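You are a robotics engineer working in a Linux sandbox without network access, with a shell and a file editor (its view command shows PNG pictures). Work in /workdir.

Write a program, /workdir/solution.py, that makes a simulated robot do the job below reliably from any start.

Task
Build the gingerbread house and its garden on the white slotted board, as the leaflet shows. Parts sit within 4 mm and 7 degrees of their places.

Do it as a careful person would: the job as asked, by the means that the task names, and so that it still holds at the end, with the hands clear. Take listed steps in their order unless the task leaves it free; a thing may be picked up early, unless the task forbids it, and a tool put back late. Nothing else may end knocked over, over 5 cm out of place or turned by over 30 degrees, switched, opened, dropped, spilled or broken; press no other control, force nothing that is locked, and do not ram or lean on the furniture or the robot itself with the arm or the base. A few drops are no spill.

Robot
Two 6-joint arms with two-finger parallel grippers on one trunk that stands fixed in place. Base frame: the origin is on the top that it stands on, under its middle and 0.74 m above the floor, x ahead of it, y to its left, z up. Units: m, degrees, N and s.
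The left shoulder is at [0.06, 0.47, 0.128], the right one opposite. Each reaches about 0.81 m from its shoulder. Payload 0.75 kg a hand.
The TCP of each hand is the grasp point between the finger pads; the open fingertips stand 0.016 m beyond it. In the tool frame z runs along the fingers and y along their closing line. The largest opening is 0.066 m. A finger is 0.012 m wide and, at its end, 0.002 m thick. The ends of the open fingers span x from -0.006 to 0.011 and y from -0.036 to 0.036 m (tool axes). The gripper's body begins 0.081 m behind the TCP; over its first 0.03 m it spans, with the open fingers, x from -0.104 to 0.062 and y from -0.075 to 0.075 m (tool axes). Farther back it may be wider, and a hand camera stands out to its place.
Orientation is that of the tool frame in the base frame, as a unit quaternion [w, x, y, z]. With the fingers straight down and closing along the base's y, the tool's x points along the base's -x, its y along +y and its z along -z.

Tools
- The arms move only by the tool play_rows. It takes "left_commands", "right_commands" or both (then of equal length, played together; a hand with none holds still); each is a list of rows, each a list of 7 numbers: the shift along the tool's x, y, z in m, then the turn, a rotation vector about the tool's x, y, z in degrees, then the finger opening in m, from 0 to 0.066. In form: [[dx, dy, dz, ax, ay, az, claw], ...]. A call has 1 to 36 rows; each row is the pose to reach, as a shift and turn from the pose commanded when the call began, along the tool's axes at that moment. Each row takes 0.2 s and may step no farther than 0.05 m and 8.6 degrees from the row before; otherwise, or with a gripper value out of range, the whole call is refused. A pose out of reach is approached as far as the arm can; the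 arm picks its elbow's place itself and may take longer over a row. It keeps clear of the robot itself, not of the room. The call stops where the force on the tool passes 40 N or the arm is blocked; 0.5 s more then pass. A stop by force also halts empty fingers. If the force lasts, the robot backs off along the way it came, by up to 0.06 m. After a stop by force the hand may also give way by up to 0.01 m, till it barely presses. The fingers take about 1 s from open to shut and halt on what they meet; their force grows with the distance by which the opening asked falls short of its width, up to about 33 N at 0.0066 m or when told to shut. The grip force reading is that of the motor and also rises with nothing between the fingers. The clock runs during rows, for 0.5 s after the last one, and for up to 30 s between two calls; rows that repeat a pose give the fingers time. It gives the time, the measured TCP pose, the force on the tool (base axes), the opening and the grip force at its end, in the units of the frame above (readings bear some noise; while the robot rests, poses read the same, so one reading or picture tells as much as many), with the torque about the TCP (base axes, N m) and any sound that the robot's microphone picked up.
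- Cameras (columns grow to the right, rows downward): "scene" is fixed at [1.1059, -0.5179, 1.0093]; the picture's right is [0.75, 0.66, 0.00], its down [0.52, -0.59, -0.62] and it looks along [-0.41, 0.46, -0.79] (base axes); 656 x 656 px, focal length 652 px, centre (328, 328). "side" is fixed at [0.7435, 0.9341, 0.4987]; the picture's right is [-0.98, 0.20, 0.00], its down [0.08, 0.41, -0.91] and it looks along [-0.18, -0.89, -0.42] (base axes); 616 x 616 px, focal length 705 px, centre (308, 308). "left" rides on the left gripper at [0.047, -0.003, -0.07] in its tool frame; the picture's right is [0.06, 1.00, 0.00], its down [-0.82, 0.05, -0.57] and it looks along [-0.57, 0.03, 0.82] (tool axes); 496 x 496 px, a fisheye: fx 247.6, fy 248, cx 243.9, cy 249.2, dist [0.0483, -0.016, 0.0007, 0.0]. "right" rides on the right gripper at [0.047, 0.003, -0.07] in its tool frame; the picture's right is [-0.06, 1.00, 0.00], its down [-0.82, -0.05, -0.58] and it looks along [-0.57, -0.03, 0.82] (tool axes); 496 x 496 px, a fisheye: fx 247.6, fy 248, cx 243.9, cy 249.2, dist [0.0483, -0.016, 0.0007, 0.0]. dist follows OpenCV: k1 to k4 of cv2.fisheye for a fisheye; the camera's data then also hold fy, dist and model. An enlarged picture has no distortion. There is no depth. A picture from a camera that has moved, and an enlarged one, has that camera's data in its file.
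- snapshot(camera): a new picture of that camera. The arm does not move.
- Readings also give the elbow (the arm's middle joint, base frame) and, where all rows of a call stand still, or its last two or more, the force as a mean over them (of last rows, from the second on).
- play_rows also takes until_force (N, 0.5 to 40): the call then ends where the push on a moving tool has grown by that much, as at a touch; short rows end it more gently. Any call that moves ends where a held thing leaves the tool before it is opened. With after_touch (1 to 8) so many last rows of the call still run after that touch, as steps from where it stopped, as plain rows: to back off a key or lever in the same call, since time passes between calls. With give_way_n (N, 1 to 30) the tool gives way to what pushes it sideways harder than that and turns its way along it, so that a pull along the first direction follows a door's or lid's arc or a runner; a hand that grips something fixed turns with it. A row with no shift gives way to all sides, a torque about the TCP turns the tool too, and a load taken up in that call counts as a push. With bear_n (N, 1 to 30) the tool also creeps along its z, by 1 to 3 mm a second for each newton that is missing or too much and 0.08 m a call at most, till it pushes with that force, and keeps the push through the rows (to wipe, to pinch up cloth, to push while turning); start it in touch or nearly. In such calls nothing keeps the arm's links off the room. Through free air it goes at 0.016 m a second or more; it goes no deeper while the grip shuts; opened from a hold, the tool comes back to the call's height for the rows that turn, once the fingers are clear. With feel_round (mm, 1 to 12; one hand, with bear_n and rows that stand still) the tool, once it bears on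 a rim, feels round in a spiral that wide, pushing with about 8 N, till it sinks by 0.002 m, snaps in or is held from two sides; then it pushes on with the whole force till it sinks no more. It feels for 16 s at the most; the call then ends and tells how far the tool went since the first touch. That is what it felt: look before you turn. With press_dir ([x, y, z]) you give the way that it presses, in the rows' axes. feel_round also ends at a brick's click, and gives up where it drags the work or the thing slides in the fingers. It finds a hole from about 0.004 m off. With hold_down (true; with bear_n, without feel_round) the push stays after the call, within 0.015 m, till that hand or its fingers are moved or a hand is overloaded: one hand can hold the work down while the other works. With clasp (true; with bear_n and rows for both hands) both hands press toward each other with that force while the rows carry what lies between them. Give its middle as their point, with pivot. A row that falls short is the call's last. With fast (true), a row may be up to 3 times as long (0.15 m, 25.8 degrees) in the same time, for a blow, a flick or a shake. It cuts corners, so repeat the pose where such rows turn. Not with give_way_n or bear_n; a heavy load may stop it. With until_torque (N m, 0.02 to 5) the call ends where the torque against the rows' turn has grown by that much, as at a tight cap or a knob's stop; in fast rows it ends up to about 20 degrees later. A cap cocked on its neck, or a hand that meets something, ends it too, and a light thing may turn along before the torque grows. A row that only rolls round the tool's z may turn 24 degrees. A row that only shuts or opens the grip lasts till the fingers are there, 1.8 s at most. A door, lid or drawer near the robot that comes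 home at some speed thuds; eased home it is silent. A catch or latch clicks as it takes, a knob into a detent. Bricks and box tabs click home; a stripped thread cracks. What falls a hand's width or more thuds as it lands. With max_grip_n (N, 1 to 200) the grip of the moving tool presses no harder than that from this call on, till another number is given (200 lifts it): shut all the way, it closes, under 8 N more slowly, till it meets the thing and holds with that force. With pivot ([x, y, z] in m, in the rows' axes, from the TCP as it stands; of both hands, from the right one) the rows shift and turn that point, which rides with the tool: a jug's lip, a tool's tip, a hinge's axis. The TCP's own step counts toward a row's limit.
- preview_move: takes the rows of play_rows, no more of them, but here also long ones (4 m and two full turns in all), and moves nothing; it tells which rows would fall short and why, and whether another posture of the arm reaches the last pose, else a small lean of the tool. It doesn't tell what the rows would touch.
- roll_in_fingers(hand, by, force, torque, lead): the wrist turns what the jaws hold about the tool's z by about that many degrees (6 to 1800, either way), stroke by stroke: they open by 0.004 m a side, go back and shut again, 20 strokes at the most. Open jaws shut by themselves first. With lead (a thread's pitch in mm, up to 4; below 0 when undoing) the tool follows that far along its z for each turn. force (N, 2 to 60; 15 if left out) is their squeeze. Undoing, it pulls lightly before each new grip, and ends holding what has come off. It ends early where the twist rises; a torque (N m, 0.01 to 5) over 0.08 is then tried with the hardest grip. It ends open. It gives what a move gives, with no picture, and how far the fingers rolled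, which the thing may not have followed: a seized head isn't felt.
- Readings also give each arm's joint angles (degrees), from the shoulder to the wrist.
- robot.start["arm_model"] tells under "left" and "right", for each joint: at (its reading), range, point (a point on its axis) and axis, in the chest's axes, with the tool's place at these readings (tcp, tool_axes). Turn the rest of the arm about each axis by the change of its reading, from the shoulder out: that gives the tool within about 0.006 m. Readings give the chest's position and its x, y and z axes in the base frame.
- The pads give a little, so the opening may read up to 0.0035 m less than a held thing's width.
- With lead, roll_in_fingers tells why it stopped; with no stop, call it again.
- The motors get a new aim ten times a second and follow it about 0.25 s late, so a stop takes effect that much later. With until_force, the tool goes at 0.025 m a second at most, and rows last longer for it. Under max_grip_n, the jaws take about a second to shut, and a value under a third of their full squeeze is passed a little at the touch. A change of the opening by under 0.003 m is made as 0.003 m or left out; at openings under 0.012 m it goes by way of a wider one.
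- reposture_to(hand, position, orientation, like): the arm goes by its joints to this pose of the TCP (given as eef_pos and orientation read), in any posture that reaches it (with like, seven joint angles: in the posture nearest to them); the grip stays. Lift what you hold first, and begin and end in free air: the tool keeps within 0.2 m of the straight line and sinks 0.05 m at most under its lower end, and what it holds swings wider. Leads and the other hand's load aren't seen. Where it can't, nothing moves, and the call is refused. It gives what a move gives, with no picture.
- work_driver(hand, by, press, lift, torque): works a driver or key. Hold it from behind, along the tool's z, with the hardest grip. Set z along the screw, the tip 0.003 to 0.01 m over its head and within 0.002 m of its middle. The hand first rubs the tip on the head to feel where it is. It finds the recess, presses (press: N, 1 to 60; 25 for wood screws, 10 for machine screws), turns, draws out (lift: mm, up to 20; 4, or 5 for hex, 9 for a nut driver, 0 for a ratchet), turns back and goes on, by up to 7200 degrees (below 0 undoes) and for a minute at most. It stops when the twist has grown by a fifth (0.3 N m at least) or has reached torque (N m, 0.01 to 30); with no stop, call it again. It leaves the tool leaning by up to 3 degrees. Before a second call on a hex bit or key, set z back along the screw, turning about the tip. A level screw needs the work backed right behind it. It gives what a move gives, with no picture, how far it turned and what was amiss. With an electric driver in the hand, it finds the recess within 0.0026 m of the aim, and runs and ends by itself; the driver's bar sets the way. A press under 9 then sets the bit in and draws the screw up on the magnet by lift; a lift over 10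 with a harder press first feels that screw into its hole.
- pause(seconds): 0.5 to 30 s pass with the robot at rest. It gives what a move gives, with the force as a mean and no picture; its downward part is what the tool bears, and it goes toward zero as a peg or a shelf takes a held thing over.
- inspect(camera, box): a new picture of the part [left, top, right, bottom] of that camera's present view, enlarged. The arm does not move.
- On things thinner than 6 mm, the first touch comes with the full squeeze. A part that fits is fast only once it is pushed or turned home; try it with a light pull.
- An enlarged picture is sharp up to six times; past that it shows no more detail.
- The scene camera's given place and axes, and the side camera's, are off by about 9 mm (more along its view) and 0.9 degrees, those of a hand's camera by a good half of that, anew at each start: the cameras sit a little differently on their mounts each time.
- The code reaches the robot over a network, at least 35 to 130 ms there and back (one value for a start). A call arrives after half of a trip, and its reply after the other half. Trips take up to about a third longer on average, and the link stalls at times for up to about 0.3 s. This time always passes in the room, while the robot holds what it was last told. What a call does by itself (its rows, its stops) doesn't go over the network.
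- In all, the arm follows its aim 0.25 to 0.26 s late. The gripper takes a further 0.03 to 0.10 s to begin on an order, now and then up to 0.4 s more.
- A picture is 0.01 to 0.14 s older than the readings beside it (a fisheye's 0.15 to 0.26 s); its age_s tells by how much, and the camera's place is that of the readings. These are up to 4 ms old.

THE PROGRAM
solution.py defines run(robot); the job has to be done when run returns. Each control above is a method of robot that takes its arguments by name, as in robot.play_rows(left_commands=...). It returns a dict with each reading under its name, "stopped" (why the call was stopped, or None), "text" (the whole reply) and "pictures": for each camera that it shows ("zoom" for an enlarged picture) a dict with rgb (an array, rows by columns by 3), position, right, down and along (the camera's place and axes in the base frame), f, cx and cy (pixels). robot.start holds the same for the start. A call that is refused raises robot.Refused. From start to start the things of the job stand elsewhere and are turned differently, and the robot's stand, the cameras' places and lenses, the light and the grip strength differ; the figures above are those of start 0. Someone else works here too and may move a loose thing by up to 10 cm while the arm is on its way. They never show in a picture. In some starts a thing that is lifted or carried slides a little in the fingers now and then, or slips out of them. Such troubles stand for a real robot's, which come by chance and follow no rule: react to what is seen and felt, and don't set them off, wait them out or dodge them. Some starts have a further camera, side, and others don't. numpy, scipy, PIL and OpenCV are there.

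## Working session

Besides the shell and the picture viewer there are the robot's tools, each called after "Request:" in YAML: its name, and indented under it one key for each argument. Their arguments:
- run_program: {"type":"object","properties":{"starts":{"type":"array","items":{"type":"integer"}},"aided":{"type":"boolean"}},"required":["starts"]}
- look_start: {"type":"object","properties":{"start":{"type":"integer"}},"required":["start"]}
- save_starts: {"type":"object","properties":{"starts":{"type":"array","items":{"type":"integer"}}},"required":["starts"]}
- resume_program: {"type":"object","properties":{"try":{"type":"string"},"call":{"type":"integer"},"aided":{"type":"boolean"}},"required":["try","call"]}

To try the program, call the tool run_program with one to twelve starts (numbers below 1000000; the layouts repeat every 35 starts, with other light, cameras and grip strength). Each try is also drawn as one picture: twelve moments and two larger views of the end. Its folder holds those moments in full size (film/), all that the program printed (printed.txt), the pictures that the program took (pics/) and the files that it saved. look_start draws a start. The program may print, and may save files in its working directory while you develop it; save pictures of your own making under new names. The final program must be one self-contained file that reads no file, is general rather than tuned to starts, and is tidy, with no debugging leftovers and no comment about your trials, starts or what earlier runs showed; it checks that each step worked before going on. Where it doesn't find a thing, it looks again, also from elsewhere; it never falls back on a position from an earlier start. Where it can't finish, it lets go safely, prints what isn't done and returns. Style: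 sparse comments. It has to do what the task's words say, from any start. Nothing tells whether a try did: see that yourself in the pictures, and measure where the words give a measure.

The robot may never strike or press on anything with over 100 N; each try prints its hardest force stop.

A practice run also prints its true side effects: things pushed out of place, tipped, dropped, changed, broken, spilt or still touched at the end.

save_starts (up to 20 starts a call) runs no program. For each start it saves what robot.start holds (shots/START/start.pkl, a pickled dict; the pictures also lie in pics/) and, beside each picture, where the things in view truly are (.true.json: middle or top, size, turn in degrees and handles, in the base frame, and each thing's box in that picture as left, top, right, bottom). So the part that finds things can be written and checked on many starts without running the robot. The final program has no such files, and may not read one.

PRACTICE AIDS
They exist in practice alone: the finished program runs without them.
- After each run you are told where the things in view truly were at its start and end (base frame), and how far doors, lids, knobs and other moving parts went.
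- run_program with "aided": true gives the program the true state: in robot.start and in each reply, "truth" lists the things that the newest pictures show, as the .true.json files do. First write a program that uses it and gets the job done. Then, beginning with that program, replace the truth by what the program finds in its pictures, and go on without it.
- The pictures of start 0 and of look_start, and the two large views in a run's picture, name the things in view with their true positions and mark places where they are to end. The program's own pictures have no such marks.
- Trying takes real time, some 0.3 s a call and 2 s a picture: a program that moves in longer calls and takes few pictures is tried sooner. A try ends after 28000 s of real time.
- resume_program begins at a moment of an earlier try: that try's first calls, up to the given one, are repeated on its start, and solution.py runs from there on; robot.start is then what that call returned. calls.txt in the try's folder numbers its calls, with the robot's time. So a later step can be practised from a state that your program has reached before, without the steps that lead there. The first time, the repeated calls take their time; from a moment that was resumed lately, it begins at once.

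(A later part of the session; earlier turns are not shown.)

```bash
cd /workdir; wc -l src/*; cat src/a_geom.py src/b_vision.py
```

```text
   333 src/a_geom.py
   342 src/b_vision.py
   143 src/c_find.py
   254 src/d_arm.py
   158 src/e_plan.py
   262 src/f_world.py
   256 src/g_hands.py
   183 src/h_push.py
   148 src/i_job.py
    93 src/z_debug.txt
  2172 total
"""Builds the gingerbread house and its garden. Lengths are in mm, angles in radians."""
import functools
import itertools

import cv2
import numpy as np
from scipy.spatial import ConvexHull
from scipy.spatial.transform import Rotation

cv2.setNumThreads(1)
norm = np.linalg.norm
rad = np.radians
DEG = np.pi / 180
UP = np.array([0., 0, 1])


# ---------------------------------------------------------------- poses

def turn(axis, angle):
    i, j = ((1, 2), (2, 0), (0, 1))[axis]
    T = np.zeros(np.shape(angle) + (4, 4))
    T[..., axis, axis] = T[..., 3, 3] = 1
    T[..., i, i] = T[..., j, j] = np.cos(angle)
    T[..., j, i] = np.sin(angle)
    T[..., i, j] = -T[..., j, i]
    return T


def shift(x=0., y=0., z=0.):
    T = np.eye(4)
    T[:3, 3] = x, y, z
    return T


def at(x, y, z=0., yaw=0.):
    return shift(x, y, z) @ turn(2, rad(yaw))


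def inv(T):
    I = np.zeros_like(T)
    I[..., :3, :3] = np.swapaxes(T[..., :3, :3], -1, -2)
    I[..., :3, 3:] = -I[..., :3, :3] @ T[..., :3, 3:]
    I[..., 3, 3] = 1
    return I


def apply(T, points):
    return np.asarray(points) @ np.swapaxes(T[..., :3, :3], -1, -2) + (T[:3, 3] if T.ndim == 2 else T[..., None, :3, 3])


def from_twist(v):
    T = shift(*v[:3])
    T[:3, :3] = Rotation.from_rotvec(v[3:]).as_matrix()
    return T


def to_twist(T):
    return np.r_[T[:3, 3], Rotation.from_matrix(T[:3, :3]).as_rotvec()]


def about(point, T):
    return shift(*point) @ T @ shift(*-np.asarray(point, float))


def blend(A, B, k):
    return A @ from_twist(k * to_twist(inv(A) @ B))


def apart(A, B):
    v = to_twist(inv(A) @ B)
    return norm(v[:3]), norm(v[3:])


def unit(v):
    return v / np.maximum(norm(v, axis=-1, keepdims=True), 1e-12)


def wrap(a):
    return (a + np.pi) % (2 * np.pi) - np.pi


def spread(*sigma):
    """The covariance of a pose from its six deviations in mm and degrees."""
    return np.diag(np.square(np.multiply(sigma, [1, 1, 1, DEG, DEG, DEG])))


def adjoint(T):
    R = T[:3, :3]
    return np.block([[R, np.cross(T[:3, 3], R.T).T], [np.zeros((3, 3)), R]])


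def yaw_of(T):
    return np.arctan2(T[1, 0], T[0, 0])


# ---------------------------------------------------------------- shapes

TEAL, WHITE, GINGER, GREEN, RED, PINK, BLUE, DARK, WOOD, CREAM, ANY = COLOURS = range(11)


class Shape:
    """A union of convex pieces, each given as (corner points, colour), with samples along its edges."""

    def __init__(self, pieces, rims=(), ball=None, step=1.5, bevel=1., grain=4.):
        self.ball, self.bevel = ball, bevel
        self.pieces = [(np.array(p, float), ball[2] if c is None else c) for p, c in pieces]
        planes, edges = [], []
        for points, colour in pieces:
            faces, lines = self.facets(np.array(points, float))
            planes.append(faces)
            edges += [(*line, colour, False) for line in lines if colour is not None]
        for outline, z, colour in rims:
            for a, b in zip(outline, np.roll(outline, -1, 0)):
                edges.append((np.r_[a, z], np.r_[b, z], UP, unit(np.r_[a[1] - b[1], b[0] - a[0], 0]), colour, True))
        self.planes = np.vstack(planes).astype(np.float32)
        self.first = np.cumsum([0] + [len(p) for p in planes[:-1]])
        self.corners = np.vstack([p for p, _ in pieces]).astype(float)
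        self.low, self.high = self.corners.min(0), self.corners.max(0)
        self.centre = (self.low + self.high) / 2
        self.radius = norm(self.corners - self.centre, axis=1).max()
        rows = []
        for a, b, n1, n2, colour, rim in edges:
            n = max(1, round(norm(b - a) / step))
            line = np.r_[unit(b - a), n1, n2, colour, rim, norm(b - a) / n]
            rows.append(np.c_[a + np.outer((np.arange(n) + .5) / n, b - a), np.tile(line, (n, 1))])
        rows = np.vstack(rows)
        p, n1, n2 = rows[:, :3], rows[:, 6:9], rows[:, 9:12]
        buried = np.min([self.distance(p + .3 * unit(d)) for d in (n1 + n2, n1 - n2, n2 - n1)], 0) < 0
        self.edges = rows[~buried | (rows[:, 13] > 0)]
        cloud = np.vstack([self.corners, self.edges[self.edges[:, 13] == 0, :3]])
        self.cloud = cloud[np.unique(np.floor(cloud / grain + .31), axis=0, return_index=True)[1]]

    @staticmethod
    def facets(points):
        hull = ConvexHull(points)
        eq = hull.equations
        lines = []
        for i, neighbours in enumerate(hull.neighbors):
            for k, j in enumerate(neighbours):
                if i < j and eq[i, :3] @ eq[j, :3] < .9995:
                    a, b = points[np.delete(hull.simplices[i], k)]
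                    lines.append((a, b, eq[i, :3], eq[j, :3]))
        return eq[np.unique(eq.round(3) + 0., axis=0, return_index=True)[1]], lines

    @functools.lru_cache(None)
    def skin(self, count):
        """Samples of the surface: point, normal, colour and area."""
        rows = []
        for points, colour in self.pieces:
            hull = ConvexHull(points)
            for t, eq in zip(points[hull.simplices], hull.equations):
                rows.append(np.r_[t.ravel(), eq[:3], colour, norm(np.cross(t[1] - t[0], t[2] - t[0])) / 2])
        rows, i = np.array(rows), np.arange(count) + .5
        area = np.cumsum(rows[:, 13])
        rows = rows[np.searchsorted(area, i / count * area[-1])]
        a, b = i * .754878 % 1, i * .56984 % 1
        weights = np.c_[np.minimum(a, b), np.abs(a - b), 1 - np.maximum(a, b)]
        p = np.einsum('nk,nki->ni', weights, rows[:, :9].reshape(-1, 3, 3))
        return np.c_[p, rows[:, 9:13], np.full(count, area[-1] / count)][self.distance(p + .3 * rows[:, 9:12]) > 0]

    def heights(self, points):
        return points.astype(np.float32) @ self.planes[:, :3].T + self.planes[:, 3]

    def distance(self, points):
        return np.maximum.reduceat(self.heights(points), self.first, axis=-1).min(-1)

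    def entry(self, points, eye, margin=0.):
        """For each piece, how far along the way from each point to the eye it is left (-1 if missed)."""
        b = self.heights(points) - margin
        slope = self.heights(eye) - margin - b
        t = -b / np.where(np.abs(slope) < 1e-6, 1e-6, slope)
        enter = np.maximum.reduceat(np.where(slope <= -1e-6, t, 0), self.first, axis=1)
        leave = np.minimum.reduceat(np.where(slope > -1e-6, t, 1), self.first, axis=1)
        return np.where(np.maximum(enter, 0) < np.minimum(leave, 1), leave, -1)


def box(x, y, z):
    return list(itertools.product(*[(-v, v) if np.isscalar(v) else v for v in (x, y, z)]))


def arc(radius, z, first=-90, last=90):
    return [(radius * np.cos(a), z + radius * np.sin(a)) for a in rad(np.arange(first, last + 1, 15))]


def rod(radius, z0, z1):
    return [(x, y, z) for x, y in arc(radius, 0, 0, 345) for z in (z0, z1)]


def plate(colour, whole, paired=()):
    """An 8 mm biscuit from half outlines (x, z) that span its middle or stand on both sides of it."""
    pieces = [[(s * x, y, z) for x, z in half for s in (-1, 1) for y in (-4, 4)] for half in whole]
    pieces += [[(s * x, y, z) for x, z in half for y in (-4, 4)] for half in paired for s in (-1, 1)]
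    return Shape([(p, colour) for p in pieces])


def lollipop(colour):
    ring = [(np.cos(a), np.sin(a)) for a in rad(np.arange(0, 360, 45))]
    ball = [(BALL * np.cos(e) * x, BALL * np.cos(e) * y, STICK + BALL * np.sin(e))
            for e in rad([-68, -23, 23, 68]) for x, y in ring]
    return Shape([(rod(1.7, 0, 1) + rod(2.75, 2, STICK), WHITE), (ball, None)], ball=(np.array([0, 0, STICK]), BALL, colour))


def slotted(size, colour, seats, extra=()):
    rims = []
    for kind, T in seats:
        half = TAB.get(kind, 0) + .3
        if kind in TAB:
            rims.append((apply(T, [(-half, -4.3, 0), (half, -4.3, 0), (half, 4.3, 0), (-half, 4.3, 0)])[:, :2],
                         size[2], colour))
        elif not extra:
            rims.append((T[:2, 3] + np.array(arc(2.8, 0, 0, 345))[::2], size[2], colour))
    return Shape([(box(size[0] / 2, size[1] / 2, (5.5, size[2])), colour), *extra], rims, step=2., bevel=0., grain=8.)


BALL, STICK = 10.9, 51.
LOLLIPOPS = {'blue lollipop': BLUE, 'red lollipop': RED, 'green lollipop': GREEN}
TAB = {'wall': 30, 'gable': 45, 'door': 14, 'ridge': 59, 'notched tree': 15, 'pointed tree': 15,
       'snowman': 13, 'man': 13, 'fence': 25}
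BOARD_TOP, RACK_TOP, FLOOR = 20., 14., 6.
HOUSE = at(-20, 35, FLOOR, 90)
ROOF = turn(0, rad(40)) @ shift(0, 32, 0)

# The leaflet's steps in order: each part and its place on the board.
STEPS = [
    ('wall', at(-59, 35, FLOOR, 90)), ('wall', at(19, 35, FLOOR, 90)),
    ('gable', at(-20, 80, FLOOR)), ('gable', at(-20, -10, FLOOR)),
    ('door', at(-20, -22.7, FLOOR)),
    ('roof', HOUSE @ shift(0, -55, 66.5) @ ROOF), ('roof', HOUSE @ at(0, 55, 66.5, 180) @ ROOF),
    ('ridge', HOUSE @ shift(z=86)), ('chimney', HOUSE @ shift(z=115)),
    ('notched tree', at(95, 55, FLOOR)), ('pointed tree', at(95, 55, BOARD_TOP, 90)),
    ('snowman', at(106, -22, FLOOR)), ('man', at(52, -32, FLOOR)),
    ('blue lollipop', at(-115, 50, FLOOR)), ('red lollipop', at(-52, -52, FLOOR)),
    ('green lollipop', at(10, -52, FLOOR)),
    ('fence', at(-123, -45, FLOOR, 90)), ('fence', at(-90, -84, FLOOR)),
    ('fence', at(35, -84, FLOOR)), ('fence', at(98, -84, FLOOR))]
BUILDING, GARDEN = range(9), range(9, 20)
BOARD_SEATS = [(k, T) for k, T in STEPS if T[2, 3] == FLOOR]
RACK_SEATS = {
    'house rack': [(k, at(x, y, 5, 90)) for k, x, y in (
        ('wall', -40, -88), ('wall', -100, 88), ('gable', -40, 55), ('gable', -100, -55),
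        ('door', 18, -112), ('ridge', 18, 65))],
    'garden rack': [(k, at(x, y, 5, 90)) for k, x, y in (
        ('notched tree', -80, -55), ('pointed tree', -80, 55), ('fence', 28, -82), ('man', 28, 0),
        ('snowman', 28, 80), ('fence', 82, -82), ('fence', 82, 0), ('fence', 82, 82),
        ('green lollipop', -26, -75), ('blue lollipop', -26, 0), ('red lollipop', -26, 75))]}

SHAPES = {
    'board': slotted((270, 200, BOARD_TOP), WHITE, BOARD_SEATS),
    'house rack': slotted((270, 280, RACK_TOP), TEAL, RACK_SEATS['house rack']),
    'garden rack': slotted((220, 240, RACK_TOP), TEAL, RACK_SEATS['garden rack'],
                           [(box((-34, -18), (y - 8, y + 8), (10, 22)), TEAL) for y in (-75, 0, 75)]),
    'leaflet': Shape([([(x, y, z) for y in (-209, 209) for x, z in ((0, 0), (-150, 262), (-160, 0))], WHITE)],
                     step=3., bevel=0., grain=12.),
    'wall': plate(GINGER, [[(30, 0), (30, 20)], [(40, 14.3), (40, 72)]]),
    'gable': plate(GINGER, [[(45, 0), (45, 60)], [(45, 50.3), (57.3, 59.7), (55, 66.5), (22.2, 94)]],
                   [[(4.5, 90), (4.5, 100), (7.5, 103), (11.5, 103), (27, 90)],
                    [(57.3, 59.7), (64.5, 68.8), (60.7, 72), (51.5, 63.1)]]),
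    'door': plate(DARK, [[(14, 0)] + arc(14, 44, 0)]),
    'ridge': plate(GINGER, [[(59, 6.3), (59, 38)], [(38, 0), (40, 2), (40, 10)]],
                   [[(52, 0), (50, 2), (50, 10), (59, 10), (59, 0)],
                    [(12.5, 30), (12.5, 40), (14.5, 42), (59, 42), (59, 30)]]),
    'notched tree': plate(GREEN, [[(15, 0), (15, 30)], [(30.5, 22), (17.3, 48.3)]],
                          [[(4.5, 44), (25.5, 44), (14, 65.7), (4.5, 65.7)],
                           [(4.5, 60), (18.5, 65.7), (8.5, 83.5), (6.5, 83.5), (4.5, 81.5)]]),
    'pointed tree': plate(GREEN, [[(23.1, 35.3), (14.3, 52.5)], [(18.5, 52.5), (0, 82)]],
                          [[(6.5, 0), (4.5, 2), (4.5, 12), (15, 12), (15, 0)],
                           [(4.5, 8.5), (31, 8.5), (17.1, 35.3), (4.5, 35.3)],
                           [(4.5, 30.7), (25.5, 30.7), (20.7, 40), (4.5, 40)]]),
    'snowman': plate(CREAM, [[(13, 0), (13, 20)], arc(17, 29), arc(11, 53)]),
    'man': plate(GINGER, [[(13, 0), (13, 17), (8, 31)], [(8, 25), (8, 50)], [(8, 37.5), (19, 40), (21, 44), (19.5, 48), (8, 48.5)], arc(9.2, 57)]),
    'fence': plate(GINGER, [[(25, 0), (25, 36.5)]],
                   [[(x - 6.25, 36.5), (x, 43), (x + 6.25, 36.5), (x, 30)] for x in (6.25, 18.75)]),
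    'roof': Shape([(box(59, 31.5, (0, 6)), GINGER), (rod(11, 4, 23.4), PINK)]),
    'chimney': Shape([(box(11, 11, (9, 28)), RED), (box(11, (4.5, 11), (0, 12)), RED),
                      (box(11, (-11, -4.5), (0, 12)), RED), (box(12, 12, (28, 33)), WHITE)]),
    **{kind: lollipop(colour) for kind, colour in LOLLIPOPS.items()}}


def section(x0, x1, y0, y1, z):
    return box((x0, x1), (y0, y1), (z,))


# The gripper in its tool frame; the finger is the one on the +y side, shut.
KNUCKLE = section(-16.8, 17.3, 4.5, 20.6, -28)
FINGER_TIP = section(-1.2, 8.5, .1, 1.8, 15.5) + KNUCKLE
FINGER_ROOT = KNUCKLE + section(-21, 29, 6.2, 26, -44) + section(-24, 29, 7.7, 26, -58) + section(-16, 24, 8, 26, -78)
FINGERS = [Shape([(np.array(p) * [1, side, 1], DARK) for p in (FINGER_TIP, FINGER_ROOT)], bevel=0.) for side in (1, -1)]
PALM = [Shape([(box(*size), DARK)], step=8., grain=8.) for size in (
    ((46, 66), 8, (-88, -66)), ((-14, 26), 75, (-105, -73)), ((-28, 37), 27, (-215, -88)),
    ((-104, -50), 24, (-140, -92)), ((-50, -28), 15, (-135, -110)))]
LINKS = [Shape([(box(*size), DARK)], step=15., grain=15.) for size in (((-80, 25), 40, (0, 330)), (28, 35, (-20, 310)))]
PAD = np.array([3.7, 0, 12])
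SIGHT = unit(PAD - [47, 0, -70])


class Body:
    """A thing, a tool or a camera, posed in the frame of its parent."""

    def __init__(self, kind, T, parent=None, shape=None):
        self.kind, self.parent, self.shape = kind, parent, shape or SHAPES.get(kind)
        self.pivot = np.zeros(3) if self.shape is None else self.shape.centre
        self.T, self.cov, self.margin = T, np.zeros((6, 6)), .5

    @property
    def T(self):
        return self.rel if self.parent is None else self.parent.T @ self.rel

    @T.setter
    def T(self, T):
        self.rel = T if self.parent is None else inv(self.parent.T) @ T

    @property
    def centre(self):
        return apply(self.T, self.shape.centre)

    def attach(self, parent):
        T, self.parent = self.T, parent
        self.T = T

    def doubt(self, *sigma, frame=None):
        A = np.eye(6) if frame is None else adjoint(inv(self.T @ shift(*self.pivot)) @ frame)
        self.cov = self.cov + A @ spread(*sigma) @ A.T

    def frozen(self):
        twin = Body(self.kind, self.T, None, self.shape)
        twin.margin = self.margin
        return twin

    def line(self):
        return [self] + ([] if self.parent is None else self.parent.line())

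    def distance(self, points):
        return self.shape.distance(apply(inv(self.T), points))


# ---------------------------------------------------------------- vision

# Colour clusters: class, then mean and spread of log(R/G), log(B/G) and log brightness.
CLUSTERS = [
    (TEAL, -.26, -.24, 4.8, .06, .06, .4), (TEAL, -.25, -.3, 3.8, .09, .1, .45),
< truncated lines 353-409 >
...imum(d[..., 2:], -1e-3)

    def inside(self, u, border=4):
        ok = np.all((u > border) & (u < self.size - 1 - border), -1)
        return ok if self.dist is None else ok & (norm((u - self.c) / self.f, axis=-1) < 1.07)

    def colour(self, colour, blur=0):
        """How much each pixel looks like this colour class."""
        if not self.maps:
            log = np.log(cv2.GaussianBlur(self.rgb, (0, 0), .6) + 6)
            r, g, b = cv2.split(log)
            features = r - g, b - g, (r + g + b) / 3
            like = np.zeros((len(COLOURS),) + r.shape, np.float32)
            for c, *numbers in CLUSTERS:
                d = 1 + sum(np.square((x - m) / s) for x, m, s in zip(features, numbers, numbers[3:])) / 5
                like[c] += 1 / (np.square(np.square(d)) * np.float32(np.prod(numbers[3:]) ** .5))
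            total = like[:CREAM].sum(0) + 1e-3
            like[CREAM] /= like[CREAM] + total / 2
            like[:CREAM] /= total
            like[ANY] = 1
            self.maps = {(c, 0): m for c, m in enumerate(like)}
        if (colour, blur) not in self.maps:
            self.maps[colour, blur] = cv2.GaussianBlur(self.maps[colour, 0], (0, 0), blur)
        return self.maps[colour, blur]

    def freeze(self):
        self.camera, self.shade = self.camera.frozen(), [body.frozen() for body in self.shade]
        return self

    def shaded(self):
        u = np.stack(np.meshgrid(*[np.arange(2., n, 4) for n in self.size]), -1)
        points = self.camera.T[:3, 3] + self.rays(u).reshape(-1, 3) * max(self.camera.T[2, 3] * 1.3, 200)
        mask = self.hidden(points, []).reshape(u.shape[:2]).astype(np.uint8)
        return cv2.resize(mask, tuple(self.size), interpolation=cv2.INTER_NEAREST)

    def hidden(self, points, blockers, owner=None):
        eye = self.camera.T[:3, 3]
        ray = points - eye
        length = norm(ray, axis=1)
        out = np.zeros(len(points), bool)
        for body in blockers + self.shade:
            margin = 0 if body is owner else body.margin
            c = body.centre - eye
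            along = np.clip(ray @ c / length, 0, length)
            near = np.flatnonzero(~out & (norm(ray * (along / length)[:, None] - c, axis=1) < body.shape.radius + margin))
            if len(near):
                I = inv(body.T)
                out[near] = body.shape.entry(apply(I, points[near]), apply(I, eye), margin).max(1) >= 0
        return out

    def edges(self, body, blockers, spacing):
        """Visible edge samples in the body's frame: point, direction, outward, colour, is outline."""
        shape, T = body.shape, body.T
        eye = apply(inv(T), self.camera.T[:3, 3])
        e = shape.edges
        sight = unit(eye - e[:, :3])
        f1, f2 = np.sum(sight * e[:, 6:9], 1), np.sum(sight * e[:, 9:12], 1)
        rim = e[:, 13] > 0
        outline = np.where(rim, f1 > .15, (f1 > 0) != (f2 > 0))
        crease = (np.minimum(f1, f2) > .12) & (np.sum(e[:, 6:9] * e[:, 9:12], 1) < .8) & ~rim
        outward = np.where(rim[:, None], e[:, 9:12], unit(e[:, 6:9] + e[:, 9:12]))
        across = unit(np.cross(e[:, 3:6], sight))
        across *= np.sign(np.sum(across * outward, 1))[:, None]
        rounding = across - (e[:, 6:9] + e[:, 9:12]) / (1 + np.sum(e[:, 6:9] * e[:, 9:12], 1))[:, None]
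        rows = np.c_[e[:, :3] + shape.bevel * rounding * outline[:, None], e[:, 3:6], outward, e[:, 12], outline, e[:, 14],
                     unit(e[:, 6:9] + e[:, 9:12] * ~rim[:, None]) * (.25 + shape.bevel * outline[:, None])]
        rows = rows[outline | crease]
        if shape.ball:
            centre, radius, colour = shape.ball
            rows[:, 9] = ANY
            axis, d = unit(eye - centre), norm(eye - centre)
            a = unit(np.cross(axis, [.3, .5, .8]))
            ring = np.array([np.cos(t) * a + np.sin(t) * np.cross(axis, a) for t in np.arange(48) * np.pi / 24])
            out = ring * np.sqrt(max(1 - (radius / d) ** 2, 0)) + axis * radius / d
            rows = np.vstack([rows, np.c_[centre + radius * out, np.cross(axis, ring), out,
                                          np.tile([colour, 1, radius * np.pi / 24], (48, 1)), out * .5]])
        p = apply(T, rows[:, :3])
        u = self.project(p)
        pixels = norm(self.project(p + rows[:, 3:6] @ T[:3, :3].T * .1) - u, axis=1) * 10 * rows[:, 11]
        keep = self.inside(u) & ((np.arange(len(u)) * .618034) % 1 < pixels / spacing)
        rows = rows[keep]
        return rows[~self.hidden(apply(T, rows[:, :3] + rows[:, 12:15]), blockers, body), :11]


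class Fit:
    """Moves the free bodies so that the edges of the shown ones match the pictures.

    free maps each body to the covariance of its pose about its pivot.
    """

    def __init__(self, views, shown, free, blockers, spacing=4.):
        self.views, self.shown, self.blockers, self.spacing = views, shown, blockers, spacing
        self.free = list(free)
        self.start, self.turned = [body.rel for body in free], [np.eye(4) for _ in free]
        self.root = np.zeros((6 * len(free),) * 2)
        for i, cov in enumerate(free.values()):
            values, axes = np.linalg.eigh(cov)
            self.root[6 * i:6 * i + 6, 6 * i:6 * i + 6] = axes * np.sqrt(np.maximum(values, 0))
        self.root = self.root[:, norm(self.root, axis=0) > 1e-5]
        self.x = np.zeros(self.root.shape[1])
        self.cov = np.eye(len(self.x))
        self.matched, self.seen, self.support = {}, {}, {}
        self.sample()

    def sample(self):
        self.sets = [(view, body, rows) for view in self.views for body in self.shown
                     for rows in [view.edges(body, self.blockers, self.spacing)] if len(rows)]

    def set(self, x, chosen=slice(None)):
        self.x = self.x.copy()
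        self.x[chosen] = x
        for body, rel, v, turned in zip(self.free, self.start, (self.root @ self.x).reshape(-1, 6), self.turned):
            body.rel = rel @ about(body.pivot, from_twist(v)) @ turned

    def linear(self):
        """Pixels, outward normals, pixel Jacobians and pixels per mm of all samples."""
        out = []
        for view, body, rows in self.sets:
            T = body.T
            p = apply(T, rows[:, :3])
            u = view.project(p[:, None] + np.r_[np.zeros((1, 3)), np.eye(3) * .05])
            u, dp = u[:, 0], (u[:, 1:] - u[:, :1]).transpose(0, 2, 1) * 20
            t = unit(np.einsum('nij,nj->ni', dp, rows[:, 3:6] @ T[:3, :3].T))
            n = t[:, ::-1] * [1, -1]
            n *= np.where(np.einsum('ni,nij,nj->n', n, dp, rows[:, 6:9] @ T[:3, :3].T) < 0, -1, 1)[:, None]
            J = np.zeros((len(p), 2, len(self.root)))
            for i, node in enumerate(self.free):
                sign = (node in body.line()) - (node in view.camera.line())
                if sign:
                    N = node.T
                    d = dp @ N[:3, :3] * sign
                    J[..., 6 * i:6 * i + 3] = d
                    J[..., 6 * i + 3:6 * i + 6] = np.cross((apply(inv(N), p) - node.pivot)[:, None], d)
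            out.append((u, n, J @ self.root, norm(dp, axis=(1, 2)) / 1.41))
        return [np.concatenate(part) for part in zip(*out)]

    def groups(self, shown):
        """Indices of the outline samples of each view and colour."""
        found, first = {}, 0
        for view, body, rows in self.sets:
            for colour in np.unique(rows[:, 9]).astype(int) if body in shown else ():
                index = first + np.flatnonzero((rows[:, 9] == colour) & (rows[:, 10] > 0))
                found[view, colour] = np.r_[found.get((view, colour), index[:0]), index]
            first += len(rows)
        return {key: index for key, index in found.items() if len(index)}

    def search(self, moved=None, shown=None, tries=240):
        """Coarse stage: a shrinking random search for the pose whose outlines enclose the right colours."""
        rng = np.random.default_rng(len(self.x))
        chosen = np.flatnonzero(np.abs(self.root[np.repeat([b in (moved or self.free) for b in self.free], 6)]).sum(0))
        block = np.ix_(chosen, chosen)
        mean, cov, one = self.x[chosen], self.cov[block], np.eye(len(chosen))
        for stage in range(15):
            if stage % 4 == 0:
                if stage:
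                    self.set(mean, chosen)
                    self.sample()
                base, groups = mean, self.groups(shown or self.shown)
                if not groups:
                    return self
                u, n, J, _ = self.linear()
                stride = 1 + sum(map(len, groups.values())) // 260
                groups, J = {key: index[::stride] for key, index in groups.items()}, J[..., chosen]
                Jn = np.einsum('ni,nid->nd', n, J)[np.concatenate(list(groups.values()))]
            width = np.sqrt(np.mean(np.sum(Jn @ cov * Jn, 1)))
            if width < (.7 if stage else 1.5):
                break
            blur = int(2 ** np.clip(np.round(np.log2(width * .3)), 0, 3))
            x = mean + rng.standard_normal((tries, len(mean))) @ np.linalg.cholesky(cov + 1e-9 * one).T
            x[0] = mean
            score = -.4 * np.sum(x * x, 1)
            for (view, colour), index in groups.items():
                w = u[index] + np.einsum('nid,kd->kni', J[index], x - base, optimize=True)
                image, d = view.colour(colour, blur), n[index] * blur * 1.6
                score += (lookup(image, w - d) - lookup(image, w + d)).sum(1) * stride
            best = x[np.argsort(-score)[:tries // 10]]
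            weights = np.linspace(1, .1, len(best))
            step = best - mean
            mean = np.average(best, 0, weights)
            cov = .25 * cov + .6 * np.cov(best.T, aweights=weights).reshape(cov.shape) + .1 * step.T @ step / len(best)
        if stage:
            self.set(mean, chosen)
            self.cov[block] = np.linalg.inv(np.linalg.inv(9 * cov + 1e-9 * one) + one)
            self.sample()
        return self

    def aim(self, part, doubt):
        """Turns a lollipop about its ball until its stick lies on a bar, which may be lighter or darker than its ground."""
        a, b = np.meshgrid(*[np.arange(-.5, .5, .018)] * 2)
        turns = about((0, 0, STICK), turn(0, a.ravel()) @ turn(1, b.ravel()))
        poses, ball = part.T @ turns, apply(part.T, (0, 0, STICK))
        axis = apply(poses, np.outer(np.linspace(2.75, STICK - BALL, 14), UP))
        score = -2 * (a * a + b * b).ravel() / doubt ** 2
        for view in self.views:
            eye = view.camera.T[:3, 3]
            sight = unit(axis - eye)
            side = unit(np.cross(sight, poses[:, None, :3, 2]))
            onward = np.cross(sight[:, :1], side[:, :1])

            def step(points, way):
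                u = view.project(points[:, :, None] + way[:, :, None] * [[1.7], [3.8]])
                change = norm(np.diff(lookup(view.tone, u), axis=2)[:, :, 0], axis=-1)
                return change / (change + 12)

            seen = view.inside(view.project(axis)) & (norm(np.cross(sight, ball - eye), axis=-1) > BALL + 1)
            seen[seen] = ~view.hidden(axis[seen], [body for body in self.blockers if body is not part])
            bar = np.minimum(step(axis, side), step(axis, -side)) - .3
            bar[:, :1] += 3 * (step(axis[:, :1], onward) - .4)
            score += np.sum(bar * seen, 1)
        log('   aim', score.max(), np.degrees([a.ravel()[score.argmax()], b.ravel()[score.argmax()]]), level=2)  #D
        i = self.free.index(part)
        self.turned[i] = self.turned[i] @ turns[score.argmax()]
        self.set(self.x)
        self.sample()

    def refine(self, rounds=5):
        """Fine stage: pairs each sample with a nearby colour step and solves for the poses."""
        reach = np.arange(-7, 8.)
        for k in range(rounds):
            if not self.sets:
                return self
            if k == 2:
                self.sample()
                if not self.sets:
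                    return self
            u, n, J, scale = self.linear()
            J = np.einsum('ni,nid->nd', n, J)
            w = u[:, None] + reach[:, None] * n[:, None]
            side = (n[:, ::-1] * [1, -1])[:, None]
            profile, first = np.zeros(w.shape[:2] + (3,), np.float32), 0
            for view, _, rows in self.sets:
                i = slice(first, first + len(rows))
                profile[i] = sum(lookup(view.tone, w[i] + s * side[i]) for s in (-1, 0, 1)) / 3
                first += len(rows)
            slope = norm(profile[:, 2:] - profile[:, :-2], axis=2)
            a, b, c = slope[:, :-2], slope[:, 1:-1], slope[:, 2:]
            offset = reach[2:-2] + np.clip(.5 * (a - c) / np.minimum(a - 2 * b + c, -1e-6), -.5, .5)
            strength = np.where((b > a) & (b >= c) & (b > 7), b / (b + 25), 0)
            outline = np.zeros(len(u), bool)
            for (view, colour), index in self.groups(self.shown).items():
                like = lookup(view.colour(colour), w[index])
                strength[index] *= np.clip(.45 + like[:, :-4] - .7 * like[:, 4:], .12, 1.2)
                outline[index] = True
            noise = np.hypot(.45, .15 * scale) * np.where(outline, 1, 1.6)
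            width = np.hypot(noise * 1.6, np.sqrt(np.sum(J @ self.cov * J, 1)) + 2 * .4 ** k)
            merit = strength / (1 + (offset / width[:, None]) ** 2) ** 1.5
            pick = merit.argmax(1)
            r, sure = offset[np.arange(len(u)), pick], strength[np.arange(len(u)), pick]
            x = self.x
            for j in range(4):
                miss = (r - J @ (x - self.x)) / np.hypot(noise * 1.5, width * .5 ** j)
                weight = np.minimum(sure * 2, 1) / (1 + miss ** 2) ** 2 / noise ** 2 * self.spacing / 12
                information = J.T * weight @ J
                x = np.linalg.solve(information + np.eye(len(x)), J.T * weight @ (r + J @ self.x))
            hit = (sure > .1) & (np.abs(r - J @ (x - self.x)) < 2 * noise)
            self.cov = np.linalg.inv(information + np.eye(len(x)))
            self.set(x)
        self.matched, self.seen, self.support, first = {}, {}, {}, 0
        for _, body, rows in self.sets:
            i = slice(first, first + len(rows))
            self.seen[body] = self.seen.get(body, 0) + outline[i].sum()
            self.matched[body] = self.matched.get(body, 0) + (hit & outline)[i].sum()
            self.support[body] = self.support.get(body, 0) + np.sum((hit * np.minimum(sure * 3, 1))[i] - .3)
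            first += len(rows)
        self.residual = u, n, r, hit  #D
        return self

    def share(self, *bodies):
        """The part of these bodies' visible outlines that was found in the pictures."""
        return sum(self.matched.get(b, 0) for b in bodies) / (sum(self.seen.get(b, 0) for b in bodies) + 3)

    def covariance(self, body):
        root = self.root[6 * self.free.index(body):][:6]
        return root @ self.cov @ root.T

    def undo(self):
        for body, rel in zip(self.free, self.start):
            body.rel = rel
```

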